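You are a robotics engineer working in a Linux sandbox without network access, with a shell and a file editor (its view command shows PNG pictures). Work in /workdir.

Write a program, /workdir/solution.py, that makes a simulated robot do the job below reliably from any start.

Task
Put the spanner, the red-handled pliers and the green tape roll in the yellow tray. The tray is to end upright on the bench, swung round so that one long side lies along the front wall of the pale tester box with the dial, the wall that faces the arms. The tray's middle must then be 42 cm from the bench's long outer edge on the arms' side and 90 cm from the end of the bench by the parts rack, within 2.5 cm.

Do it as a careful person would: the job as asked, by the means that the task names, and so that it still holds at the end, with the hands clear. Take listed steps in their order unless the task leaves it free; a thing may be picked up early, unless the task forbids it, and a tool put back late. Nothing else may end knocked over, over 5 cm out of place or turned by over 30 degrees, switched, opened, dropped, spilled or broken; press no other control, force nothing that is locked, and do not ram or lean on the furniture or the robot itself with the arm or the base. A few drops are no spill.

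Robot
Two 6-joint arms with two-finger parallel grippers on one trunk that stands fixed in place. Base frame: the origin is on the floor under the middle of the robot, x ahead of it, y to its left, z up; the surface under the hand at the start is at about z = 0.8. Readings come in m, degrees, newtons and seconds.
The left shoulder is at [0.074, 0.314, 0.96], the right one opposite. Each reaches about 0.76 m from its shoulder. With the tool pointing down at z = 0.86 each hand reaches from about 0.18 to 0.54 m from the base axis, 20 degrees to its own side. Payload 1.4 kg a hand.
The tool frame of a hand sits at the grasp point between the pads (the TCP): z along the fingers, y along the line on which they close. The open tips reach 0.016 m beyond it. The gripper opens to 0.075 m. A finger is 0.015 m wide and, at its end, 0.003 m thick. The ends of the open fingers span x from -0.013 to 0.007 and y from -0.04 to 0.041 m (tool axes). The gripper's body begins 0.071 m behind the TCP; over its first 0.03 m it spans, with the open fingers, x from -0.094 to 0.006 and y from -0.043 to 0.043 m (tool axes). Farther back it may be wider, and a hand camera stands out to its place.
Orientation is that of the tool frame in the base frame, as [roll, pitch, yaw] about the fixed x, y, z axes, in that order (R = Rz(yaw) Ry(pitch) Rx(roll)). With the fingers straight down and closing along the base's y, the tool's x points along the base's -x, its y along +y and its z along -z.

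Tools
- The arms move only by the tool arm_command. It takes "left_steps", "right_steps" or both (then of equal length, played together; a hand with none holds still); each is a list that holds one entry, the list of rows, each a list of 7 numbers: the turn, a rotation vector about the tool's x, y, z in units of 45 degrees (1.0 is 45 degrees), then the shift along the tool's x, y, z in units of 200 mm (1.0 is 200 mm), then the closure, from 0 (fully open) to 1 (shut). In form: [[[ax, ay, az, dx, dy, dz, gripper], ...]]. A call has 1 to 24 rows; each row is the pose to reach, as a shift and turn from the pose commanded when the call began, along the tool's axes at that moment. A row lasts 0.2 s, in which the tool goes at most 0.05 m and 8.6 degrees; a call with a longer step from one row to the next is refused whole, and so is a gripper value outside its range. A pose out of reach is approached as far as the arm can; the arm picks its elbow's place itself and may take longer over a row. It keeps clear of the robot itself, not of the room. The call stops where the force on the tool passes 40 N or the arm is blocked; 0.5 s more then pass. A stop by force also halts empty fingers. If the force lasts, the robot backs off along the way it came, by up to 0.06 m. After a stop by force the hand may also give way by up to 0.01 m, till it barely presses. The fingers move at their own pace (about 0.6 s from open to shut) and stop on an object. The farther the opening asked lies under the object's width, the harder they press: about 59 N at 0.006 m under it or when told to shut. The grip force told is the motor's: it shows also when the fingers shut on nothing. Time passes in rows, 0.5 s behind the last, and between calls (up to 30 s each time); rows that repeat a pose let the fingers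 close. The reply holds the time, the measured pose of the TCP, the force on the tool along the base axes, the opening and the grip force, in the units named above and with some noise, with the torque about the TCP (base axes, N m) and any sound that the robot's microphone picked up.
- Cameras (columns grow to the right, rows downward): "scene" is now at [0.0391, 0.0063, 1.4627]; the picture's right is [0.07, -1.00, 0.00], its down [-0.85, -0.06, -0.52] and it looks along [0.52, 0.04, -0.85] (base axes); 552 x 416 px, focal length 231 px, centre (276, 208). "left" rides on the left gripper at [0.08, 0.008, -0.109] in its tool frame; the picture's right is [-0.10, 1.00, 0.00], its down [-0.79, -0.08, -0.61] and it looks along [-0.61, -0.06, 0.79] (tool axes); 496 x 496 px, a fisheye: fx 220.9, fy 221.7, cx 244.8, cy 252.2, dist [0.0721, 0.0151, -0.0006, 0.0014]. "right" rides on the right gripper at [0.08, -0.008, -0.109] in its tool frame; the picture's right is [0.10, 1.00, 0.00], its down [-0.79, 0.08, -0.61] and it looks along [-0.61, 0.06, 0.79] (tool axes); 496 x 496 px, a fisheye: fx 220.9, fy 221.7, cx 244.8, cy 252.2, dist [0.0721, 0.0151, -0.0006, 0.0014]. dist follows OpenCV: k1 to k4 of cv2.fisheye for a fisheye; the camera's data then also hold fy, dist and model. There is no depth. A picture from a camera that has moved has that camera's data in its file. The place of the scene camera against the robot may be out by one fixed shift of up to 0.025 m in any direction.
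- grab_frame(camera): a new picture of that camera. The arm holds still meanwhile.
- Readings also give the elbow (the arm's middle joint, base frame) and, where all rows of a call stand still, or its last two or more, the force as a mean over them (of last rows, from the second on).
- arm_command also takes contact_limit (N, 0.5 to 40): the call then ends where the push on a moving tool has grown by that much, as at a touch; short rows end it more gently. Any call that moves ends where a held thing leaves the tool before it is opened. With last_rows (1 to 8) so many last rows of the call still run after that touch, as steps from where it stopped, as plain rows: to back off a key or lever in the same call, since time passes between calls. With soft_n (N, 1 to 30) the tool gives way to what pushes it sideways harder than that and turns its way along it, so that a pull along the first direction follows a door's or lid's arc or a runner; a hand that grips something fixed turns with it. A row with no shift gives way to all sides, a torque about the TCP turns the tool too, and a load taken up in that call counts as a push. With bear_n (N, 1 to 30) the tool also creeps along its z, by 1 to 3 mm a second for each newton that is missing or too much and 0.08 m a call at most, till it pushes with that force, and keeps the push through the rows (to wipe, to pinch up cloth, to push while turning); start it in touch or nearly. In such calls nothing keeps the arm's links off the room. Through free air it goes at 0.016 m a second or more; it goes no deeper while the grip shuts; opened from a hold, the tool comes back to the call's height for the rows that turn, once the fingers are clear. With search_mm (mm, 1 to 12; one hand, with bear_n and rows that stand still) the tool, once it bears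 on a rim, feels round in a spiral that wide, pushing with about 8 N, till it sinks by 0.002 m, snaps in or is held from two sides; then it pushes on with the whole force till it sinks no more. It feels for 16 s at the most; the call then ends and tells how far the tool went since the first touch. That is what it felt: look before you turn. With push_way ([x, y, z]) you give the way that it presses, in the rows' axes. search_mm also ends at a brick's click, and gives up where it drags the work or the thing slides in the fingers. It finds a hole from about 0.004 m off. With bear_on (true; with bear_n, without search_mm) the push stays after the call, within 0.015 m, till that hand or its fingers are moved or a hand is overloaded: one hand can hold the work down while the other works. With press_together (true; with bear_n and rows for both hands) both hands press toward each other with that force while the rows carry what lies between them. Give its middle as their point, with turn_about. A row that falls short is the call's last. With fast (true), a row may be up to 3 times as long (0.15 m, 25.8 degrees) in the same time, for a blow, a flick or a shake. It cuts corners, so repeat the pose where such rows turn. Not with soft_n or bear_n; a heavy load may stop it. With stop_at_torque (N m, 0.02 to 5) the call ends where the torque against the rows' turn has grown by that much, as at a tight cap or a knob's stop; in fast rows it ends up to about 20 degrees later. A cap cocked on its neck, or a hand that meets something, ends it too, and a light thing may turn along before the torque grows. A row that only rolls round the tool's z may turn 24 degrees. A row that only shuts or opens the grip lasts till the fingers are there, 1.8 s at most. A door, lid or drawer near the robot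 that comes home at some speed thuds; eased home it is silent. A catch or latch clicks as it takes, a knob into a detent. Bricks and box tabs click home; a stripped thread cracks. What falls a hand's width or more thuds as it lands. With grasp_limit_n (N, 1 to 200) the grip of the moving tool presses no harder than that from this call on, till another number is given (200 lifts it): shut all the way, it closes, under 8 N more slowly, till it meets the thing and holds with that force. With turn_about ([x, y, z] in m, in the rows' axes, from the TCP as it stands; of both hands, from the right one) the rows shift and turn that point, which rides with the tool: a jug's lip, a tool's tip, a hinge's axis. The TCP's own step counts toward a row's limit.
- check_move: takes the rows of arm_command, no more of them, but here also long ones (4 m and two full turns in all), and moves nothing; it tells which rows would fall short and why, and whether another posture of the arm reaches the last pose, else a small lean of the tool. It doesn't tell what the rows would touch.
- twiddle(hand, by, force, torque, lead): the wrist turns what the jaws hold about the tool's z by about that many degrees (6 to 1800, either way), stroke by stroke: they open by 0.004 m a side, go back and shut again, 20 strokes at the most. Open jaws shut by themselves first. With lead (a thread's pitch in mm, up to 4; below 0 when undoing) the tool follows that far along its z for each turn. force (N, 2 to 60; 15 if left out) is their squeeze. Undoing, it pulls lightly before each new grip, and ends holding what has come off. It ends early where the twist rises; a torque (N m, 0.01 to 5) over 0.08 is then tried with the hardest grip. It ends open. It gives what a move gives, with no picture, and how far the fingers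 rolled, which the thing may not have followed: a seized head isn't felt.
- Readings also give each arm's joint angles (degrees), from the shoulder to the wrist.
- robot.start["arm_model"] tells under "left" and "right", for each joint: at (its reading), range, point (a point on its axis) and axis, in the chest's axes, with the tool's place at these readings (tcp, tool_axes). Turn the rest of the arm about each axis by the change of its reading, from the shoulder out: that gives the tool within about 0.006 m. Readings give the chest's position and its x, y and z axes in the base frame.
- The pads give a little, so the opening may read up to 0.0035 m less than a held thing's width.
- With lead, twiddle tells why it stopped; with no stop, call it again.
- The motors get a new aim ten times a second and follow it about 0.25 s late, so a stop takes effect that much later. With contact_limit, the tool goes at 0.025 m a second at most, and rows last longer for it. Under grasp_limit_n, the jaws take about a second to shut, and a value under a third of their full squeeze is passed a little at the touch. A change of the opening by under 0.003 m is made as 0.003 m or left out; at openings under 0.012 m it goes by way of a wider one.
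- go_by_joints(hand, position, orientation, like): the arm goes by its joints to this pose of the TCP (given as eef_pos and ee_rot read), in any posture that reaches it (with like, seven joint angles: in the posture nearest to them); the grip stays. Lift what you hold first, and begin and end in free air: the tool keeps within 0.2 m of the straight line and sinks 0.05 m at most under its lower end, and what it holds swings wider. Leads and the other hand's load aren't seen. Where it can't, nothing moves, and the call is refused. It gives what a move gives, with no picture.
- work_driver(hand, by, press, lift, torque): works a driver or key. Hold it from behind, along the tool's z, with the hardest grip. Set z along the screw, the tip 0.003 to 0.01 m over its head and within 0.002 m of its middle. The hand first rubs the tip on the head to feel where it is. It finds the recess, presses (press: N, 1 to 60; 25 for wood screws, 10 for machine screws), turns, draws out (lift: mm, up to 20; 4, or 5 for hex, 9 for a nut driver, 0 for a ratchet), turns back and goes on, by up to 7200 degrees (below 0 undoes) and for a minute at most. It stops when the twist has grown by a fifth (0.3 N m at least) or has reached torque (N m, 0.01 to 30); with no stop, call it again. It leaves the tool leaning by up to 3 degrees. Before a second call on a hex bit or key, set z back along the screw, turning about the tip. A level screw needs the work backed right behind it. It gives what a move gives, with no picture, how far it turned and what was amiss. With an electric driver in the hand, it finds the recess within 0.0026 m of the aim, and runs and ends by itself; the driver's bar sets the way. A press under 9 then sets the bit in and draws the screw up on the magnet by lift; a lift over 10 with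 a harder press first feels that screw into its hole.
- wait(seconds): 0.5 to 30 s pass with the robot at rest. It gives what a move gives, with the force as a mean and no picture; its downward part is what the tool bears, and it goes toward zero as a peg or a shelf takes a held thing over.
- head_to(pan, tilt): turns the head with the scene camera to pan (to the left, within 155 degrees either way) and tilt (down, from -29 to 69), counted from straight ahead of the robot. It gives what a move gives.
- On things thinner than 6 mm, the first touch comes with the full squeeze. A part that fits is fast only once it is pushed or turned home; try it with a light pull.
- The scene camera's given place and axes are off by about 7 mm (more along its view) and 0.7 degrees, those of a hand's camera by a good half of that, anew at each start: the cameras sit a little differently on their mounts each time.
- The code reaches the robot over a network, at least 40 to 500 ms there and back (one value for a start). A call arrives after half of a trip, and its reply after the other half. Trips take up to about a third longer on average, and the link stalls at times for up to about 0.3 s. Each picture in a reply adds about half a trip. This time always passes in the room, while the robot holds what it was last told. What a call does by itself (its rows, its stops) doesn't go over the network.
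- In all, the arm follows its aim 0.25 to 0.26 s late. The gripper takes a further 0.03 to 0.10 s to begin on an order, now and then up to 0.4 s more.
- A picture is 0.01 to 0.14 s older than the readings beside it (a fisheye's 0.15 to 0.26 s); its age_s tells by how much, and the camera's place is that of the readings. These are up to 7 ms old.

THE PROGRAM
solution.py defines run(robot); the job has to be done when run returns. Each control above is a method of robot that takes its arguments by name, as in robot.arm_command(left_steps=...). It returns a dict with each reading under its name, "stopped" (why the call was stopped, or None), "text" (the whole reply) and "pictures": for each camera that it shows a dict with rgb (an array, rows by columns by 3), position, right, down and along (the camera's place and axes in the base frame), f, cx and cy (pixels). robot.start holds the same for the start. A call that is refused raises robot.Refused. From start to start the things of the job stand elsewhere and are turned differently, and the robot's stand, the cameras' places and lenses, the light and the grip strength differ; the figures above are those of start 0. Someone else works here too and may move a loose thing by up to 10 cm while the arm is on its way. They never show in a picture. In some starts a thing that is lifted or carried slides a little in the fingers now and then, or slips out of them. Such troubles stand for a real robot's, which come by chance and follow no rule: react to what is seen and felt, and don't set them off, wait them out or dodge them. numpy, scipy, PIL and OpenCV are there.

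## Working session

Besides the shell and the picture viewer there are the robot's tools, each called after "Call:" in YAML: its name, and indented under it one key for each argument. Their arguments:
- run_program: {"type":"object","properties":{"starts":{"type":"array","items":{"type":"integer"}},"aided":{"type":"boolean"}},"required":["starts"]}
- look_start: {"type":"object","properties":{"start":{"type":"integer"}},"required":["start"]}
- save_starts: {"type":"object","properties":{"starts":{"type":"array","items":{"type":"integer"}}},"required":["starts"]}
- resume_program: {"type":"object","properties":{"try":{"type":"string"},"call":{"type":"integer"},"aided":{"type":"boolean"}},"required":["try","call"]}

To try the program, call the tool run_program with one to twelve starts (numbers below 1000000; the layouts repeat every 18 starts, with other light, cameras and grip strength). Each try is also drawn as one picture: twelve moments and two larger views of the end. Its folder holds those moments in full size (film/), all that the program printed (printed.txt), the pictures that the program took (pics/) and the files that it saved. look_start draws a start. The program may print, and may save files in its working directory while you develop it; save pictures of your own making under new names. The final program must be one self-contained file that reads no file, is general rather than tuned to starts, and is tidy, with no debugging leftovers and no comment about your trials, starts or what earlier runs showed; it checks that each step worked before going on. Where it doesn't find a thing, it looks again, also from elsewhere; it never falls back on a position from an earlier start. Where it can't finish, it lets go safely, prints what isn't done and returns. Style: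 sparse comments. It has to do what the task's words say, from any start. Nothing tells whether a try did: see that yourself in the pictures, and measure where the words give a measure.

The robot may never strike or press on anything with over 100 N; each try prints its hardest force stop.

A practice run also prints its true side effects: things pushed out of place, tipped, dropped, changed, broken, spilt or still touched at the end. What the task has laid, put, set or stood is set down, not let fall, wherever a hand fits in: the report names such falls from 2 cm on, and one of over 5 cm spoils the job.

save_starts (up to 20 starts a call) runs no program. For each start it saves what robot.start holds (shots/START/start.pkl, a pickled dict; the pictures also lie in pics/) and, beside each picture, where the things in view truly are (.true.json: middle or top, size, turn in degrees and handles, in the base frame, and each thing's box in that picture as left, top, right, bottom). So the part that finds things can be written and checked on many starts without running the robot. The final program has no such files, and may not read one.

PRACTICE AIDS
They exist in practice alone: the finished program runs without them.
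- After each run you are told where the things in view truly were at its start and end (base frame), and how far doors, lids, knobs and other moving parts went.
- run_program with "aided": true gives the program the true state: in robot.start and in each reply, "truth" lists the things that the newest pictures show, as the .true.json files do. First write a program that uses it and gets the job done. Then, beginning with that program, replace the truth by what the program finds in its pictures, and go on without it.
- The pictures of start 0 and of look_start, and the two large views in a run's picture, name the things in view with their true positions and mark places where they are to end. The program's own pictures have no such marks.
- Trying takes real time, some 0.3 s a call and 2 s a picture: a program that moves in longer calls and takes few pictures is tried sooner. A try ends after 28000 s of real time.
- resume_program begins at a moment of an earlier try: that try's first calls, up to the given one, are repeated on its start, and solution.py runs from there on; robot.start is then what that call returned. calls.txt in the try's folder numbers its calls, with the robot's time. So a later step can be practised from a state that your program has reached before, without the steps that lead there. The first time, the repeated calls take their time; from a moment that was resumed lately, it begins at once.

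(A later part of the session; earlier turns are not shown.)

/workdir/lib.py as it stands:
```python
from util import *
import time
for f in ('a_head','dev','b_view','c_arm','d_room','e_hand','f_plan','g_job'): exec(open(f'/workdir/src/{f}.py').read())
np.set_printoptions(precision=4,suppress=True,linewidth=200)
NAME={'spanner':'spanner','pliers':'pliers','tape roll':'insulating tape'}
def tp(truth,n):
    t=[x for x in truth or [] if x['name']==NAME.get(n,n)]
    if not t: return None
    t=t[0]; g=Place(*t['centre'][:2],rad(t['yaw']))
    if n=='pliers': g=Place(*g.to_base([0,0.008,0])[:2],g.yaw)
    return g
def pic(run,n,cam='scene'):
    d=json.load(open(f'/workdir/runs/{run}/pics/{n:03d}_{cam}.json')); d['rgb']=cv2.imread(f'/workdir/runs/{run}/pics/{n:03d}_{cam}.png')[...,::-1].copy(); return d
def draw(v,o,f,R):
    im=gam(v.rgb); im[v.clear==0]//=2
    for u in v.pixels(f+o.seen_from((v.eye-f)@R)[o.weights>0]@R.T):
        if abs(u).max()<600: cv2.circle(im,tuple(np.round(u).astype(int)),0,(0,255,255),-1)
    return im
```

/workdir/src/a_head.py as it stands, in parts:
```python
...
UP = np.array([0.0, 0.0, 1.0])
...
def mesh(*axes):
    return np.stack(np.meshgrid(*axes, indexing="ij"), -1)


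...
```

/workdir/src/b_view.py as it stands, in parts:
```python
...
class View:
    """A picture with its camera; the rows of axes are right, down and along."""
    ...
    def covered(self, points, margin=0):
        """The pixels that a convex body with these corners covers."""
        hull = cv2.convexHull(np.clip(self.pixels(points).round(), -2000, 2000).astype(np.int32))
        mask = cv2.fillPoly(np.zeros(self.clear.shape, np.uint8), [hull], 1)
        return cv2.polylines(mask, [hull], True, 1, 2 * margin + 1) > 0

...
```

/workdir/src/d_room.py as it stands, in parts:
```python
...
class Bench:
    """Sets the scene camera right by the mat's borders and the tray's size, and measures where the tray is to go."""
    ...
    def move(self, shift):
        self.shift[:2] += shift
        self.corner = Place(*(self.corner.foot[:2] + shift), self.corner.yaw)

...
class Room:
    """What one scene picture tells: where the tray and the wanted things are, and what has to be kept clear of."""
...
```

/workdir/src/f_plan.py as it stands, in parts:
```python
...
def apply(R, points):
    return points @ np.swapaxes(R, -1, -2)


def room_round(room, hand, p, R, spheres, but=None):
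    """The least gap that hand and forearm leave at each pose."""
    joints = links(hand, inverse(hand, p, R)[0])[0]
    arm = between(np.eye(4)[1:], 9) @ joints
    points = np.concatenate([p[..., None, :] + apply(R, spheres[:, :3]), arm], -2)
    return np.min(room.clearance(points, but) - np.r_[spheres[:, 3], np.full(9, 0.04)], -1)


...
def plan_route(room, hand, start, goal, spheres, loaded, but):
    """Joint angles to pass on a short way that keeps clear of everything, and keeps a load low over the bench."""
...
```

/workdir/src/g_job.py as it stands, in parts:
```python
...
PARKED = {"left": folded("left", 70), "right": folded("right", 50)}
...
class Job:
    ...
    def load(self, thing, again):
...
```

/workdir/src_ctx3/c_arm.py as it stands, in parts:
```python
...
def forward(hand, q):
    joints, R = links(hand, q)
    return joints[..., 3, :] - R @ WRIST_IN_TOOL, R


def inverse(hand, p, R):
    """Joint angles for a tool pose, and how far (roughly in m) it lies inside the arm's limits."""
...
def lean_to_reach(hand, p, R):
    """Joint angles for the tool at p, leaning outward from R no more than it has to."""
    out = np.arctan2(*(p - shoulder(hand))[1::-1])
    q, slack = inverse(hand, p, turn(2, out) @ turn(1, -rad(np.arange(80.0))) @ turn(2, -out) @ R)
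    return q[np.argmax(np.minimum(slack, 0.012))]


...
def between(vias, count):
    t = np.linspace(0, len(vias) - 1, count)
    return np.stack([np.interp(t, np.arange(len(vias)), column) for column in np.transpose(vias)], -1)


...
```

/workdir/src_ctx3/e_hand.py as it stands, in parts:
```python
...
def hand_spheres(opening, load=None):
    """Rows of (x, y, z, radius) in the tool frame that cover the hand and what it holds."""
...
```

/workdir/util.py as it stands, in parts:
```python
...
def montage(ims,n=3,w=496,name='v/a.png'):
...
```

View /workdir/runs/016_start41/film.png

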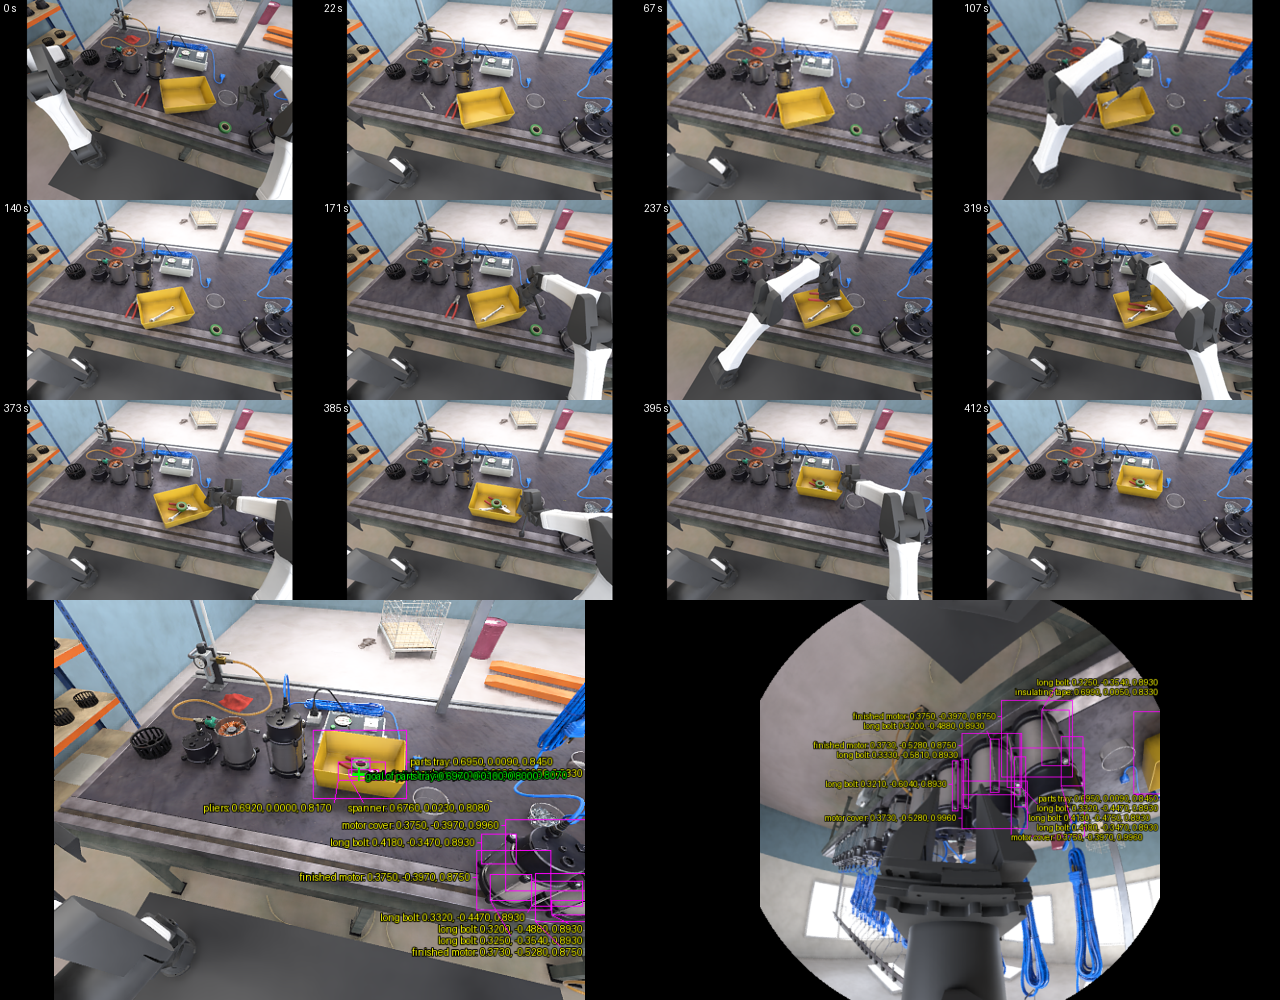

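Call:
run_program:
  starts: [58,65,76,83,26,27,28,30,31,32]

```text
start 58: the simulator could not run this start; take another

start 65: the simulator could not run this start; take another

start 76: the simulator could not run this start; take another

start 83: the program ran to its end; ended at 321 s after 155 calls; force stops 0; side effects: none; picture: runs/017_start83/film.png
truly, at the start (base frame, m): spanner middle [0.419, 0.499, 0.804], turned 165.0 degrees; parts tray middle [0.47, 0.07, 0.845], turned -65.0 degrees; pliers middle [0.346, 0.303, 0.808], turned 159.0 degrees; insulating tape middle [0.369, -0.23, 0.809], turned -100.0 degrees; bench end top [0.82, 0.32, 0.8], turned -90.0 degrees; long bolt middle [0.396, -0.303, 0.893], turned -97.0 degrees; long bolt middle [0.385, -0.395, 0.893], turned -97.0 degrees; pump cord middle [0.488, -0.368, 1.019]; tub at the bench end middle [0.54, -0.17, 0.821], turned -90.0 degrees; finished motor middle [0.344, -0.343, 0.875], turned -97.0 degrees; motor cover middle [0.344, -0.343, 0.996], turned -97.0 degrees; long bolt middle [0.363, -0.425, 0.893], turned -82.0 degrees; long bolt middle [0.573, 0.347, 0.898], turned -90.0 degrees; long bolt middle [0.573, 0.253, 0.898], turned -90.0 degrees; long bolt middle [0.304, -0.291, 0.893], turned -97.0 degrees; waiting motor middle [0.62, 0.3, 0.875], turned -90.0 degrees
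truly, at the end (base frame, m): spanner middle [0.625, 0.068, 0.808], turned 103.0 degrees; parts tray middle [0.646, 0.056, 0.845], turned -90.0 degrees; pliers middle [0.668, 0.043, 0.813], turned 74.0 degrees; insulating tape middle [0.658, 0.063, 0.832], turned 161.0 degrees; motor cover middle [0.323, -0.478, 0.996], turned -82.0 degrees; long bolt middle [0.27, -0.438, 0.893], turned -82.0 degrees; motor cover middle [0.344, -0.343, 0.996], turned -97.0 degrees; long bolt middle [0.293, -0.384, 0.893], turned -97.0 degrees; long bolt middle [0.283, -0.531, 0.893], turned -82.0 degrees; long bolt middle [0.271, -0.554, 0.893], turned -93.0 degrees; long bolt middle [0.304, -0.291, 0.893], turned -97.0 degrees; motor cover middle [0.315, -0.603, 0.996], turned -93.0 degrees; long bolt middle [0.363, -0.425, 0.893], turned -82.0 degrees; finished motor middle [0.323, -0.478, 0.875], turned -82.0 degrees; finished motor middle [0.344, -0.343, 0.875], turned -97.0 degrees; long bolt middle [0.396, -0.303, 0.893], turned -97.0 degrees
truly, parts that move: tester switch turns from 0 (shut) to 44 (open) degrees: -0 at the start, -0 to -0 on the way, -0 at the end; test button slides from 0 (shut) to 4 (open) mm: -0 at the start, -0 to -0 on the way, -0 at the end

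start 26: the program ran to its end; ended at 320 s after 144 calls; force stops 0; side effects: none; picture: runs/017_start26/film.png
truly, at the start (base frame, m): spanner middle [0.397, 0.447, 0.804], turned 113.0 degrees; parts tray middle [0.52, 0.02, 0.845], turned -65.0 degrees; pliers middle [0.432, 0.271, 0.808], turned 148.0 degrees; insulating tape middle [0.342, -0.265, 0.809], turned -101.0 degrees; bench end top [0.87, 0.27, 0.8], turned -90.0 degrees; long bolt middle [0.418, -0.347, 0.893], turned -86.0 degrees; tub at the bench end middle [0.59, -0.22, 0.821], turned -90.0 degrees; finished motor middle [0.375, -0.397, 0.875], turned -86.0 degrees; pump cord middle [0.525, -0.402, 1.021]; motor cover middle [0.375, -0.397, 0.996], turned -86.0 degrees; long bolt middle [0.325, -0.354, 0.893], turned -86.0 degrees; long bolt middle [0.623, 0.297, 0.898], turned -90.0 degrees; long bolt middle [0.623, 0.203, 0.898], turned -90.0 degrees; finished motor middle [0.373, -0.528, 0.875], turned -82.0 degrees; motor cover middle [0.373, -0.528, 0.996], turned -82.0 degrees; waiting motor middle [0.67, 0.25, 0.875], turned -90.0 degrees
truly, at the end (base frame, m): spanner middle [0.68, 0.019, 0.808], turned 60.0 degrees; parts tray middle [0.696, 0.006, 0.845], turned -90.0 degrees; pliers middle [0.706, 0.021, 0.814], turned 120.0 degrees; insulating tape middle [0.72, 0.004, 0.83], turned 137.0 degrees; motor cover middle [0.375, -0.397, 0.996], turned -86.0 degrees; long bolt middle [0.32, -0.488, 0.893], turned -82.0 degrees; long bolt middle [0.332, -0.447, 0.893], turned -86.0 degrees; motor cover middle [0.373, -0.528, 0.996], turned -82.0 degrees; long bolt middle [0.325, -0.354, 0.893], turned -86.0 degrees; long bolt middle [0.333, -0.581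, 0.893], turned -82.0 degrees; long bolt middle [0.321, -0.604, 0.893], turned -93.0 degrees; finished motor middle [0.375, -0.397, 0.875], turned -86.0 degrees; long bolt middle [0.413, -0.475, 0.893], turned -82.0 degrees; finished motor middle [0.373, -0.528, 0.875], turned -82.0 degrees; motor cover middle [0.365, -0.653, 0.996], turned -93.0 degrees; long bolt middle [0.418, -0.347, 0.893], turned -86.0 degrees
truly, parts that move: test button slides from 0 (shut) to 4 (open) mm: -0 at the start, -0 to -0 on the way, -0 at the end

start 27: the program ran to its end; ended at 329 s after 144 calls; force stops 0; side effects: none; picture: runs/017_start27/film.png
truly, at the start (base frame, m): spanner middle [0.348, 0.372, 0.804], turned 17.0 degrees; parts tray middle [0.47, -0.03, 0.845], turned -65.0 degrees; pliers middle [0.383, 0.214, 0.808], turned -176.0 degrees; insulating tape middle [0.29, -0.288, 0.809], turned 82.0 degrees; bench end top [0.82, 0.22, 0.8], turned -90.0 degrees; long bolt middle [0.368, -0.397, 0.893], turned -86.0 degrees; long bolt middle [0.275, -0.404, 0.893], turned -86.0 degrees; tub at the bench end middle [0.54, -0.27, 0.821], turned -90.0 degrees; finished motor middle [0.325, -0.447, 0.875], turned -86.0 degrees; long bolt middle [0.573, 0.247, 0.898], turned -90.0 degrees; motor cover middle [0.325, -0.447, 0.996], turned -86.0 degrees; pump cord middle [0.475, -0.452, 1.021]; long bolt middle [0.573, 0.153, 0.898], turned -90.0 degrees; open motor middle [0.62, 0.38, 0.875], turned -90.0 degrees; waiting motor middle [0.62, 0.2, 0.875], turned -90.0 degrees; motor cover middle [0.62, 0.2, 0.996], turned -90.0 degrees
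truly, at the end (base frame, m): spanner middle [0.642, -0.003, 0.808], turned -50.0 degrees; parts tray middle [0.641, -0.035, 0.845], turned -90.0 degrees; pliers middle [0.661, -0.018, 0.818], turned 74.0 degrees; insulating tape middle [0.639, -0.012, 0.833], turned -9.0 degrees; motor cover middle [0.326, -0.448, 0.996], turned -88.0 degrees; long bolt middle [0.278, -0.403, 0.893], turned -88.0 degrees; long bolt middle [0.281, -0.496, 0.893], turned -88.0 degrees; long bolt middle [0.27, -0.538, 0.893], turned -82.0 degrees; motor cover middle [0.323, -0.578, 0.996], turned -82.0 degrees; finished motor middle [0.326, -0.448, 0.875], turned -88.0 degrees; long bolt middle [0.371, -0.399, 0.893], turned -88.0 degrees; long bolt middle [0.283, -0.631, 0.893], turned -82.0 degrees; finished motor middle [0.323, -0.578, 0.875], turned -82.0 degrees; pump cord middle [0.48, -0.451, 1.023]; long bolt middle [0.271, -0.654, 0.893], turned -93.0 degrees; motor cover middle [0.315, -0.703, 0.996], turned -93.0 degrees
truly, parts that move: tester switch turns from 0 (shut) to 44 (open) degrees: -0 at the start, -0 to -0 on the way, -0 at the end; test button slides from 0 (shut) to 4 (open) mm: -0 at the start, -0 to -0 on the way, -0 at the end

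start 28: the program ran to its end; ended at 374 s after 179 calls; force stops 0; side effects: none; picture: runs/017_start28/film.png
truly, at the start (base frame, m): spanner middle [0.425, 0.447, 0.804], turned -52.0 degrees; parts tray middle [0.52, 0.07, 0.845], turned -65.0 degrees; pliers middle [0.425, 0.321, 0.808], turned -8.0 degrees; insulating tape middle [0.375, -0.197, 0.809], turned -25.0 degrees; long bolt middle [0.418, -0.297, 0.893], turned -86.0 degrees; long bolt middle [0.325, -0.304, 0.893], turned -86.0 degrees; finished motor middle [0.375, -0.347, 0.875], turned -86.0 degrees; motor cover middle [0.375, -0.347, 0.996], turned -86.0 degrees; long bolt middle [0.332, -0.397, 0.893], turned -86.0 degrees; tub at the bench end middle [0.59, -0.17, 0.821], turned -90.0 degrees; long bolt middle [0.32, -0.438, 0.893], turned -82.0 degrees; pump cord middle [0.525, -0.352, 1.021]; finished motor middle [0.373, -0.478, 0.875], turned -82.0 degrees; screw tub middle [0.611, -0.508, 0.817], turned -90.0 degrees; waiting motor's plug middle [0.782, -0.14, 0.812], turned -91.0 degrees; motor cover middle [0.67, 0.63, 0.854], turned -90.0 degrees
truly, at the end (base frame, m): spanner middle [0.689, 0.065, 0.808], turned 61.0 degrees; parts tray middle [0.694, 0.061, 0.845], turned -89.0 degrees; pliers middle [0.685, 0.051, 0.818], turned -71.0 degrees; insulating tape middle [0.639, 0.024, 0.819], turned -61.0 degrees; bench end top [0.87, 0.32, 0.8], turned -90.0 degrees; long bolt middle [0.32, -0.438, 0.893], turned -82.0 degrees; motor cover middle [0.373, -0.478, 0.996], turned -82.0 degrees; motor cover middle [0.375, -0.347, 0.996], turned -86.0 degrees; long bolt middle [0.332, -0.397, 0.893], turned -86.0 degrees; long bolt middle [0.325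, -0.304, 0.893], turned -86.0 degrees; long bolt middle [0.333, -0.531, 0.893], turned -82.0 degrees; long bolt middle [0.321, -0.554, 0.893], turned -93.0 degrees; motor cover middle [0.365, -0.603, 0.996], turned -93.0 degrees; finished motor middle [0.373, -0.478, 0.875], turned -82.0 degrees; finished motor middle [0.375, -0.347, 0.875], turned -86.0 degrees; long bolt middle [0.413, -0.425, 0.893], turned -82.0 degrees
truly, parts that move: test button slides from 0 (shut) to 4 (open) mm: -0 at the start, -0 to -0 on the way, -0 at the end
Setback: the tray does not follow the hand.

start 30: the program ran to its end; ended at 434 s after 189 calls; force stops 0; side effects: none; picture: runs/017_start30/film.png
truly, at the start (base frame, m): spanner middle [0.335, 0.332, 0.804], turned 2.0 degrees; parts tray middle [0.47, -0.03, 0.845], turned -65.0 degrees; pliers middle [0.421, 0.244, 0.808], turned -5.0 degrees; insulating tape middle [0.408, -0.266, 0.809], turned 177.0 degrees; bench end top [0.82, 0.22, 0.8], turned -90.0 degrees; long bolt middle [0.368, -0.397, 0.893], turned -86.0 degrees; long bolt middle [0.275, -0.404, 0.893], turned -86.0 degrees; tub at the bench end middle [0.54, -0.27, 0.821], turned -90.0 degrees; finished motor middle [0.325, -0.447, 0.875], turned -86.0 degrees; motor cover middle [0.325, -0.447, 0.996], turned -86.0 degrees; long bolt middle [0.573, 0.247, 0.898], turned -90.0 degrees; pump cord middle [0.475, -0.452, 1.021]; long bolt middle [0.573, 0.153, 0.898], turned -90.0 degrees; open motor middle [0.62, 0.38, 0.875], turned -90.0 degrees; waiting motor middle [0.62, 0.2, 0.875], turned -90.0 degrees; motor cover middle [0.62, 0.2, 0.996], turned -90.0 degrees
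truly, at the end (base frame, m): spanner middle [0.64, -0.046, 0.823], turned 53.0 degrees; parts tray middle [0.647, -0.046, 0.845], turned -90.0 degrees; pliers middle [0.641, -0.05, 0.812], turned -59.0 degrees; insulating tape middle [0.594, -0.082, 0.813], turned -119.0 degrees; motor cover middle [0.325, -0.447, 0.996], turned -86.0 degrees; long bolt middle [0.275, -0.404, 0.893], turned -86.0 degrees; long bolt middle [0.282, -0.497, 0.893], turned -86.0 degrees; long bolt middle [0.27, -0.538, 0.893], turned -82.0 degrees; motor cover middle [0.323, -0.578, 0.996], turned -82.0 degrees; finished motor middle [0.325, -0.447, 0.875], turned -86.0 degrees; long bolt middle [0.368, -0.397, 0.893], turned -86.0 degrees; long bolt middle [0.283, -0.631, 0.893], turned -82.0 degrees; finished motor middle [0.323, -0.578, 0.875], turned -82.0 degrees; long bolt middle [0.271, -0.654, 0.893], turned -93.0 degrees; pump cord middle [0.475, -0.452, 1.021]; motor cover middle [0.315, -0.703, 0.996], turned -93.0 degrees
truly, parts that move: test button slides from 0 (shut) to 4 (open) mm: -0 at the start, -0 to -0 on the way, -0 at the end
Setback: the hand camera does not show the spanner.
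Setback: the hand camera does not show the spanner.

start 31: the program ran to its end; ended at 391 s after 156 calls; force stops 0; side effects: none; picture: runs/017_start31/film.png
truly, at the start (base frame, m): spanner middle [0.406, 0.373, 0.804], turned -173.0 degrees; parts tray middle [0.47, -0.03, 0.845], turned -65.0 degrees; pliers middle [0.478, 0.241, 0.808], turned 86.0 degrees; insulating tape middle [0.376, -0.323, 0.809], turned -26.0 degrees; bench end top [0.82, 0.22, 0.8], turned -90.0 degrees; long bolt middle [0.368, -0.397, 0.893], turned -86.0 degrees; tub at the bench end middle [0.54, -0.27, 0.821], turned -90.0 degrees; long bolt middle [0.275, -0.404, 0.893], turned -86.0 degrees; finished motor middle [0.325, -0.447, 0.875], turned -86.0 degrees; long bolt middle [0.573, 0.247, 0.898], turned -90.0 degrees; motor cover middle [0.325, -0.447, 0.996], turned -86.0 degrees; pump cord middle [0.475, -0.452, 1.021]; long bolt middle [0.573, 0.153, 0.898], turned -90.0 degrees; open motor middle [0.62, 0.38, 0.875], turned -90.0 degrees; waiting motor middle [0.62, 0.2, 0.875], turned -90.0 degrees; motor cover middle [0.62, 0.2, 0.996], turned -90.0 degrees
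truly, at the end (base frame, m): spanner middle [0.641, -0.021, 0.808], turned -129.0 degrees; parts tray middle [0.645, -0.042, 0.845], turned -90.0 degrees; pliers middle [0.657, -0.039, 0.814], turned 120.0 degrees; insulating tape middle [0.633, -0.107, 0.824], turned 42.0 degrees; motor cover middle [0.325, -0.447, 0.996], turned -86.0 degrees; long bolt middle [0.275, -0.404, 0.893], turned -86.0 degrees; long bolt middle [0.282, -0.497, 0.893], turned -86.0 degrees; long bolt middle [0.27, -0.538, 0.893], turned -82.0 degrees; motor cover middle [0.323, -0.578, 0.996], turned -82.0 degrees; finished motor middle [0.325, -0.447, 0.875], turned -86.0 degrees; long bolt middle [0.368, -0.397, 0.893], turned -86.0 degrees; long bolt middle [0.283, -0.631, 0.893], turned -82.0 degrees; finished motor middle [0.323, -0.578, 0.875], turned -82.0 degrees; long bolt middle [0.271, -0.654, 0.893], turned -93.0 degrees; pump cord middle [0.475, -0.452, 1.021]; motor cover middle [0.315, -0.703, 0.996], turned -93.0 degrees
truly, parts that move: tester switch turns from 0 (shut) to 44 (open) degrees: -0 at the start, -0 to -0 on the way, -0 at the end; test button slides from 0 (shut) to 4 (open) mm: -0 at the start, -0 to -0 on the way, -0 at the end

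start 32: the program ran to its end; ended at 312 s after 139 calls; force stops 0; side effects: none; picture: runs/017_start32/film.png
truly, at the start (base frame, m): spanner middle [0.358, 0.392, 0.804], turned -89.0 degrees; parts tray middle [0.47, -0.03, 0.845], turned -65.0 degrees; pliers middle [0.39, 0.217, 0.808], turned 174.0 degrees; insulating tape middle [0.422, -0.291, 0.809], turned -38.0 degrees; bench end top [0.82, 0.22, 0.8], turned -90.0 degrees; long bolt middle [0.368, -0.397, 0.893], turned -86.0 degrees; long bolt middle [0.275, -0.404, 0.893], turned -86.0 degrees; tub at the bench end middle [0.54, -0.27, 0.821], turned -90.0 degrees; finished motor middle [0.325, -0.447, 0.875], turned -86.0 degrees; long bolt middle [0.573, 0.247, 0.898], turned -90.0 degrees; motor cover middle [0.325, -0.447, 0.996], turned -86.0 degrees; pump cord middle [0.475, -0.452, 1.021]; long bolt middle [0.573, 0.153, 0.898], turned -90.0 degrees; open motor middle [0.62, 0.38, 0.875], turned -90.0 degrees; waiting motor middle [0.62, 0.2, 0.875], turned -90.0 degrees; motor cover middle [0.62, 0.2, 0.996], turned -90.0 degrees
truly, at the end (base frame, m): spanner middle [0.645, -0.013, 0.808], turned -131.0 degrees; parts tray middle [0.644, -0.038, 0.845], turned -90.0 degrees; pliers middle [0.653, -0.035, 0.814], turned 121.0 degrees; insulating tape middle [0.648, 0.005, 0.828], turned 33.0 degrees; motor cover middle [0.334, -0.445, 0.996], turned -87.0 degrees; long bolt middle [0.284, -0.401, 0.893], turned -87.0 degrees; long bolt middle [0.289, -0.494, 0.893], turned -87.0 degrees; long bolt middle [0.27, -0.538, 0.893], turned -82.0 degrees; motor cover middle [0.323, -0.578, 0.996], turned -82.0 degrees; finished motor middle [0.334, -0.445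, 0.875], turned -87.0 degrees; long bolt middle [0.378, -0.396, 0.893], turned -87.0 degrees; long bolt middle [0.363, -0.525, 0.893], turned -82.0 degrees; long bolt middle [0.283, -0.631, 0.893], turned -82.0 degrees; finished motor middle [0.323, -0.578, 0.875], turned -82.0 degrees; long bolt middle [0.271, -0.654, 0.893], turned -93.0 degrees; pump cord middle [0.487, -0.457, 1.022]
truly, parts that move: tester switch turns from 0 (shut) to 44 (open) degrees: -0 at the start, -0 to -0 on the way, -0 at the end; test button slides from 0 (shut) to 4 (open) mm: -0 at the start, -0 to -0 on the way, -0 at the end
```

```bash
cd /workdir; python3 scan.py 017; python3 show.py 017_start32 0 400 | cut -c1-150 | grep -v "shot\|^[0-9]* tray" | awk '/ r n|GRASP|RELEASE|WALL|scene/' | head -90
```

```text
017_start26 Fmax 15@91 sights 9 minq 0.68 slides 7 
017_start27 Fmax 16@141 sights 11 minq 0.67 slides 5 
017_start28 Fmax 16@152 sights 13 minq 0.08 slides 8 201 TROUBLE the tray does not follow the hand
017_start30 Fmax 16@256 sights 18 minq 0.32 slides 7 38 TROUBLE the hand camera does not show the spanner; 67 TROUBLE the hand camera does not show the spanner
017_start31 Fmax 17@102 sights 11 minq 0.55 slides 7 
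017_start32 Fmax 16@87 sights 10 minq 0.28 slides 6 
017_start83 Fmax 16@148 sights 11 minq 0.69 slides 10 
1 8s r n9 [0.163 -0.422 1.076] (-50 23 0) w0.0749 F[1, 2, -1]   
7 scene tape roll [0.424 -0.304] 0 s0.91
8 scene pliers [0.394 0.194] 176 s0.87
9 scene spanner [0.360 0.382] -88 s0.78
22 scene tape roll [0.422 -0.290] 0 s0.90
23 scene pliers [0.392 0.208] 176 s0.87
24 scene spanner [0.358 0.398] -88 s0.72
25 GRASP left [0.358 0.393 0.817] (92 8 0) c0.9
43 RELEASE left [0.458 -0.008 0.821] (75 8 0) c0.2
66 scene tape roll [0.422 -0.290] 0 s0.90
67 scene pliers [0.392 0.208] 176 s0.87
68 GRASP left [0.387 0.208 0.817] (-4 16 0) c0.8
86 RELEASE left [0.467 -0.028 0.821] (-35 16 0) c1.1
108 scene tape roll [0.422 -0.290] 0 s0.90
109 GRASP right [0.416 -0.292 0.817] (15 24 0) c2.5
112 206s r n22 [0.417 -0.291 0.933] (15 24 0) w0.0749 F[1, -2, 2]   
115 212s r n14 [0.415 -0.291 0.890] (15 24 0) w0.0749 F[-2, -2, 3] B  
116 214s r n11 [0.415 -0.291 0.854] (15 24 0) w0.0749 F[-4, 0, 0] B  
117 216s r n3 [0.418 -0.290 0.849] (15 24 0) w0.0749 F[0, -1, 3]   
121 220s r n11 [0.417 -0.291 0.815] (15 24 0) w0.0749 F[1, 0, 2] B  
122 222s r n4 [0.417 -0.290 0.815] (15 24 0) w0.0749 F[-1, 0, 7] B  
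125 225s r n3 [0.417 -0.289 0.815] (15 24 0) w0.0608 F[-2, 0, 6]   
126 227s r n9 [0.413 -0.290 0.925] (15 23 0) w0.0608 F[-1, -1, -4]   
127 228s r n2 [0.417 -0.289 0.940] (15 23 0) w0.0608 F[-1, 0, -2]   
128 RELEASE right [0.454 0.001 0.821] (110 24 0) c3.0
129 234s r n24 [0.456 -0.002 0.959] (110 25 -4) w0.0608 F[-12, -7, -5]   
130 235s r n2 [0.455 0.002 0.943] (110 25 -3) w0.0608 F[-11, -7, -4]   
133 239s r n14 [0.453 0.002 0.899] (111 24 1) w0.0608 F[-10, -6, -1] B  
134 242s r n14 [0.456 0.003 0.858] (111 24 0) w0.0608 F[2, 2, 2] B  
135 245s r n12 [0.455 0.002 0.840] (110 24 0) w0.0608 F[3, 2, 4] B  
136 247s r n6 [0.455 0.001 0.840] (110 24 0) w0.0608 F[2, 2, 5] B  
139 249s r n3 [0.457 0.003 0.838] (110 24 0) w0.0749 F[0, 1, 3]   
140 251s r n8 [0.455 0.000 0.920] (110 24 -1) w0.0749 F[-7, -3, -2]   
141 253s r n3 [0.457 0.003 0.941] (110 25 -3) w0.0749 F[-5, -4, -3]   
142 257s r n16 [0.436 -0.047 1.000] (34 15 0) w0.0749 F[8, 5, 3]   
146 264s r n24 [0.196 -0.379 1.078] (-30 24 1) w0.0749 F[1, 2, 1]   
147 265s r n5 [0.158 -0.421 1.077] (-51 23 1) w0.0749 F[2, 1, 0]   
150 268s r n3 [0.158 -0.421 1.077] (-51 23 1) w0.0598 F[1, 1, 0]   
151 WALLGRIP right [0.510 -0.159 0.866] (25 30 9) c6.3
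152 274s r n24 [0.509 -0.160 0.940] (24 29 10) w0.0598 F[8, 1, 1]   
153 274s r n2 [0.510 -0.159 0.931] (25 30 10) w0.0598 F[2, 0, 0]   
156 278s r n14 [0.512 -0.158 0.899] (26 32 9) w0.0598 F[0, 0, 2] B  
157 281s r n8 [0.509 -0.159 0.874] (25 30 9) w0.0598 F[-2, 0, 1] B  
158 282s r n3 [0.510 -0.159 0.869] (25 30 9) w0.0598 F[1, 0, 1]   
159 283s r n3 [0.511 -0.160 0.867] (25 30 9) w0.0029 F[1, 1, 2]   
162 288s r n21 [0.461 -0.172 0.866] (3 31 9) w0.0029 F[5, 1, 1]   
166 291s r n6 [0.449 -0.172 0.866] (-3 31 9) w0.0029 F[3, 1, 1]   
170 294s r n12 [0.510 -0.173 0.866] (-3 31 9) w0.0029 F[-7, 0, 1]   
174 298s r n12 [0.581 -0.174 0.867] (-3 31 9) w0.0029 F[-9, -1, 0]   
178 300s r n7 [0.613 -0.175 0.867] (-3 31 9) w0.0029 F[-12, -2, 0]   
182 302s r n4 [0.626 -0.174 0.867] (-3 31 9) w0.0029 F[-9, 0, -1]   
186 304s r n3 [0.625 -0.174 0.865] (-4 30 9) w0.0328 F[-8, -1, 0]   
187 305s r n6 [0.625 -0.176 0.921] (-4 31 9) w0.0328 F[-2, 0, -4]   
188 306s r n3 [0.625 -0.175 0.943] (-4 33 10) w0.0328 F[5, 2, 1]   
189 312s r n24 [0.166 -0.423 1.075] (-50 24 1) w0.0328 F[3, 1, 4]   
```

View /workdir/runs/017_start32/film.png

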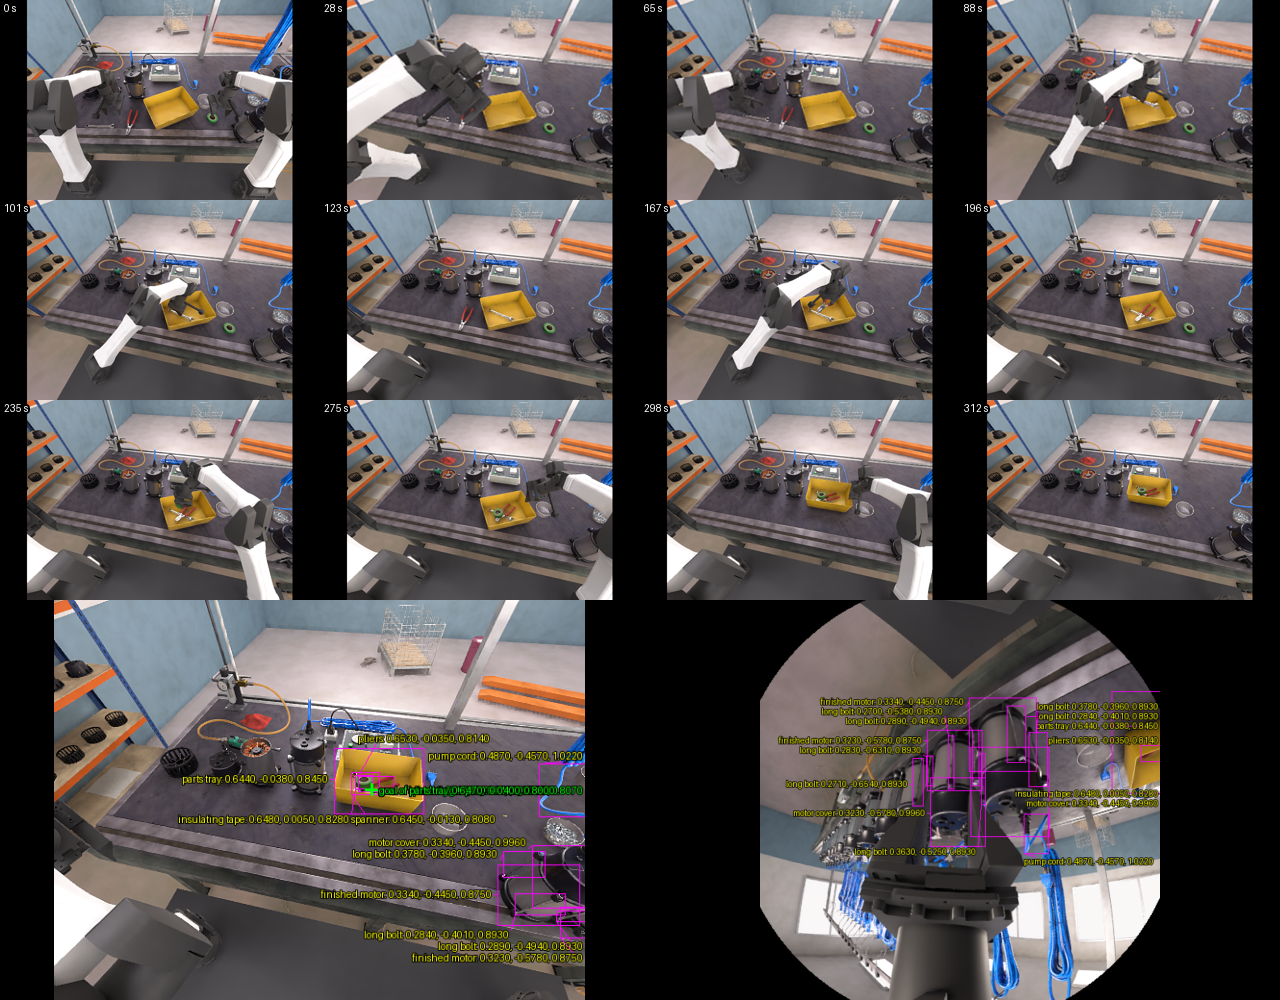

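```bash
cd /workdir; cat > t26.py <<'EOF'
from show import *
def when(run,c):
    L=log(run); S=[(i,e) for i,e in enumerate(L) if e['tag']=='shot' and e['cam']=='scene' and abs(inverse('right',np.array(e['now']['right_eef_pos']),Rotation.from_euler('xyz',e['now']['right_ee_rot'],degrees=True).as_matrix())[0]-PARKED['right']).max()<0.2]
    v=View(S[0][1]['pic']); m=v.covered(np.array(c)+mesh([-.05,.05],[-.05,.05],[0,.2]).reshape(-1,3))
    ref=None
    for i,e in S:
        g=cv2.GaussianBlur(np.float32(e['pic']['rgb']).mean(2),(0,0),1); g/=g.mean()
        if ref is not None: print(i,'%.3f'%np.abs(g-ref)[m].mean(),end='; ')
        ref=g
    print(m.sum())
when('017_start32',[0.325,-0.447,0.8]); when('017_start27',[0.325,-0.447,0.8]); when('017_start31',[0.325,-0.447,0.8])
for r in ('017_start32','017_start27'):
    print(open(f'runs/{r}/calls.txt').read()[:60]); 
    import json; print(json.load(open(f'runs/{r}/pics/000_right.json'))['position'])
EOF
python3 t26.py; python3 show.py 017_start27 0 400 | cut -c1-150 | grep -v "shot\|^[0-9]* tray" | awk '/ r n|GRASP|RELEASE|WALL/' | head -28
```

```text
5 0.009; 15 0.009; 20 0.008; 46 0.022; 53 0.012; 64 0.022; 89 0.023; 95 0.012; 106 0.021; 148 0.010; 190 0.136; 6587
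5 0.003; 15 0.003; 20 0.003; 50 0.035; 56 0.010; 67 0.030; 96 0.039; 102 0.012; 113 0.030; 155 0.006; 192 0.045; 5455
5 0.005; 15 0.005; 20 0.004; 47 0.016; 53 0.008; 64 0.016; 81 0.020; 104 0.006; 110 0.008; 121 0.019; 163 0.008; 211 0.007; 5956
1 5.4 s arm_command
2 7.8 s arm_command
3 9.1 s head_to
4 9.
[0.3176, -0.3083, 0.9937]
1 5.5 s arm_command
2 8.3 s arm_command
3 9.6 s head_to
4 9.
[0.3189, -0.3095, 0.9932]
1 8s r n10 [0.165 -0.424 1.077] (-49 24 0) w0.0751 F[2, 1, 0]   
25 GRASP left [0.345 0.386 0.817] (16 8 0) c0.3
47 RELEASE left [0.461 0.005 0.821] (-25 9 -2) c0.6
71 GRASP left [0.384 0.220 0.816] (4 0 0) c0.2
93 RELEASE left [0.470 0.002 0.820] (-84 5 4) c3.0
116 GRASP right [0.294 -0.278 0.816] (0 0 0) c0.0
119 219s r n15 [0.294 -0.279 0.929] (0 1 0) w0.0751 F[-3, 0, 1]   
122 225s r n14 [0.296 -0.284 0.896] (0 -1 0) w0.0751 F[-4, 1, 1] B  
123 228s r n12 [0.299 -0.286 0.873] (0 0 0) w0.0751 F[-1, 0, 1] B  
124 229s r n4 [0.298 -0.286 0.865] (0 0 0) w0.0751 F[-1, 2, 2] B  
125 231s r n4 [0.297 -0.286 0.851] (0 0 0) w0.0751 F[-2, 0, 1]   
128 236s r n11 [0.292 -0.287 0.828] (0 0 0) w0.0751 F[1, 0, 1] B  
129 237s r n4 [0.292 -0.287 0.822] (0 0 0) w0.0751 F[0, 0, 2] B  
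130 239s r n4 [0.292 -0.287 0.815] (0 0 0) w0.0751 F[-1, 0, 2] B  
131 240s r n4 [0.293 -0.288 0.815] (0 0 0) w0.0751 F[-1, 0, 6] B  
134 244s r n3 [0.292 -0.288 0.814] (0 0 0) w0.0602 F[-1, 1, 6]   
135 247s r n9 [0.290 -0.289 0.928] (0 -1 0) w0.0602 F[0, 0, -2]   
136 RELEASE right [0.462 -0.001 0.820] (-64 0 0) c3.0
137 250s r n14 [0.475 0.003 0.962] (-64 -1 11) w0.0602 F[1, 0, -1]   
138 252s r n2 [0.462 -0.001 0.938] (-64 -1 6) w0.0602 F[5, 1, 0]   
141 256s r n14 [0.457 -0.003 0.899] (-64 0 1) w0.0602 F[-12, -9, -5] B  
142 259s r n14 [0.448 -0.009 0.858] (-64 0 -3) w0.0602 F[-3, -1, 1] B  
143 262s r n12 [0.455 -0.003 0.846] (-63 0 -2) w0.0598 F[-10, -6, 4] B  
144 265s r n8 [0.457 -0.003 0.846] (-64 0 -1) w0.0598 F[8, 6, 6] B  
147 267s r n3 [0.458 -0.002 0.845] (-64 0 -1) w0.0748 F[-2, -2, 5]   
148 269s r n7 [0.464 -0.001 0.913] (-64 0 5) w0.0751 F[2, 1, -1]   
149 270s r n3 [0.462 -0.001 0.941] (-64 0 6) w0.0751 F[1, 1, -2]   
150 275s r n20 [0.438 -0.041 1.001] (34 16 0) w0.0751 F[10, 7, 4]   
```

```bash
cd /workdir; cat > t27.py <<'EOF'
from show import *
import sys
def rebuild(run,i):
    L=log(run); S=[e for e in L if e['tag']=='shot']
    b=Bench(S[0]['pic']); b.move([e for e in L if e['tag']=='align'][0]['shift'][:2])
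    return L,b,Room(b,L[i]['pic'],[])
def Q(n,h): return inverse(h,np.array(n[h+'_eef_pos']),Rotation.from_euler('xyz',n[h+'_ee_rot'],degrees=True).as_matrix())[0]
def md(c,P): return np.hypot(np.maximum(np.hypot(P[...,0]-c[0],P[...,1]-c[1])-0.068,0),np.maximum(P[...,2]-1.045,0))
if __name__=='__main__':
    ims=[]
    for run,i in (('017_start32',148),('017_start27',155)):
        L,b,r=rebuild(run,i); c=(0.325,-0.447)
        M=[e['now'] for e in L[i:] if e['tag']=='move']; g=[e for e in L[i:] if e['tag']=='wallgrip'][0]['grasp']
        k=[j for j,n in enumerate(M) if n['right_eef_pos'][2]>0.92 and n['right_eef_pos'][0]>0.55][-1]
        for name,q0,q1,w in (('out',Q(M[0],'right'),lean_to_reach('right',g['p']+0.08*UP,g['R']),0.06),('back',Q(M[k],'right'),PARKED['right'],0.033)):
            sp=hand_spheres(w); ro=plan_route(r,'right',q0,q1,sp,False,None); p,R=forward('right',between([q0,*ro],61)); P=p[:,None]+apply(R,sp[:,:3])
            d=(md(c,P)-sp[:,3]); j=np.unravel_index(d.argmin(),d.shape)
            print(run,name,'true gap %.3f'%d.min(),'at',P[j].round(3),'sphere',sp[j[1]],'map gap %.3f'%room_round(r,'right',p,R,sp).min(), 'p',p[j[0]].round(3))
        H=(r.distance<0).sum(2)[::-1,::-1]; im=cv2.applyColorMap(np.uint8(np.clip(H*9,0,255)),cv2.COLORMAP_JET)[...,::-1]; im=cv2.resize(im,None,fx=4,fy=4,interpolation=cv2.INTER_NEAREST).copy()
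        cv2.circle(im,(int((0.85-c[1])*400),int((1.0-c[0])*400)),26,(255,255,255),1)
        ims+= [gam(np.asarray(L[i]['pic']['rgb']),0.8),im]
    montage(ims,2,620)
EOF
python3 t27.py
```

```text
017_start32 out true gap 0.043 at [ 0.259 -0.408  1.092] sphere [-0.003  0.032  0.012  0.005] map gap 0.033 p [ 0.234 -0.43   1.1  ]
017_start32 back true gap 0.024 at [ 0.394 -0.452  1.074] sphere [-0.003  -0.0185  0.012   0.005 ] map gap 0.037 p [ 0.396 -0.432  1.084]
017_start27 out true gap 0.009 at [ 0.377 -0.419  1.059] sphere [-0.003 -0.032  0.012  0.005] map gap 0.026 p [ 0.375 -0.386  1.07 ]
017_start27 back true gap -0.000 at [ 0.395 -0.429  1.048] sphere [-0.003  -0.0185  0.012   0.005 ] map gap 0.044 p [ 0.395 -0.409  1.058]
```

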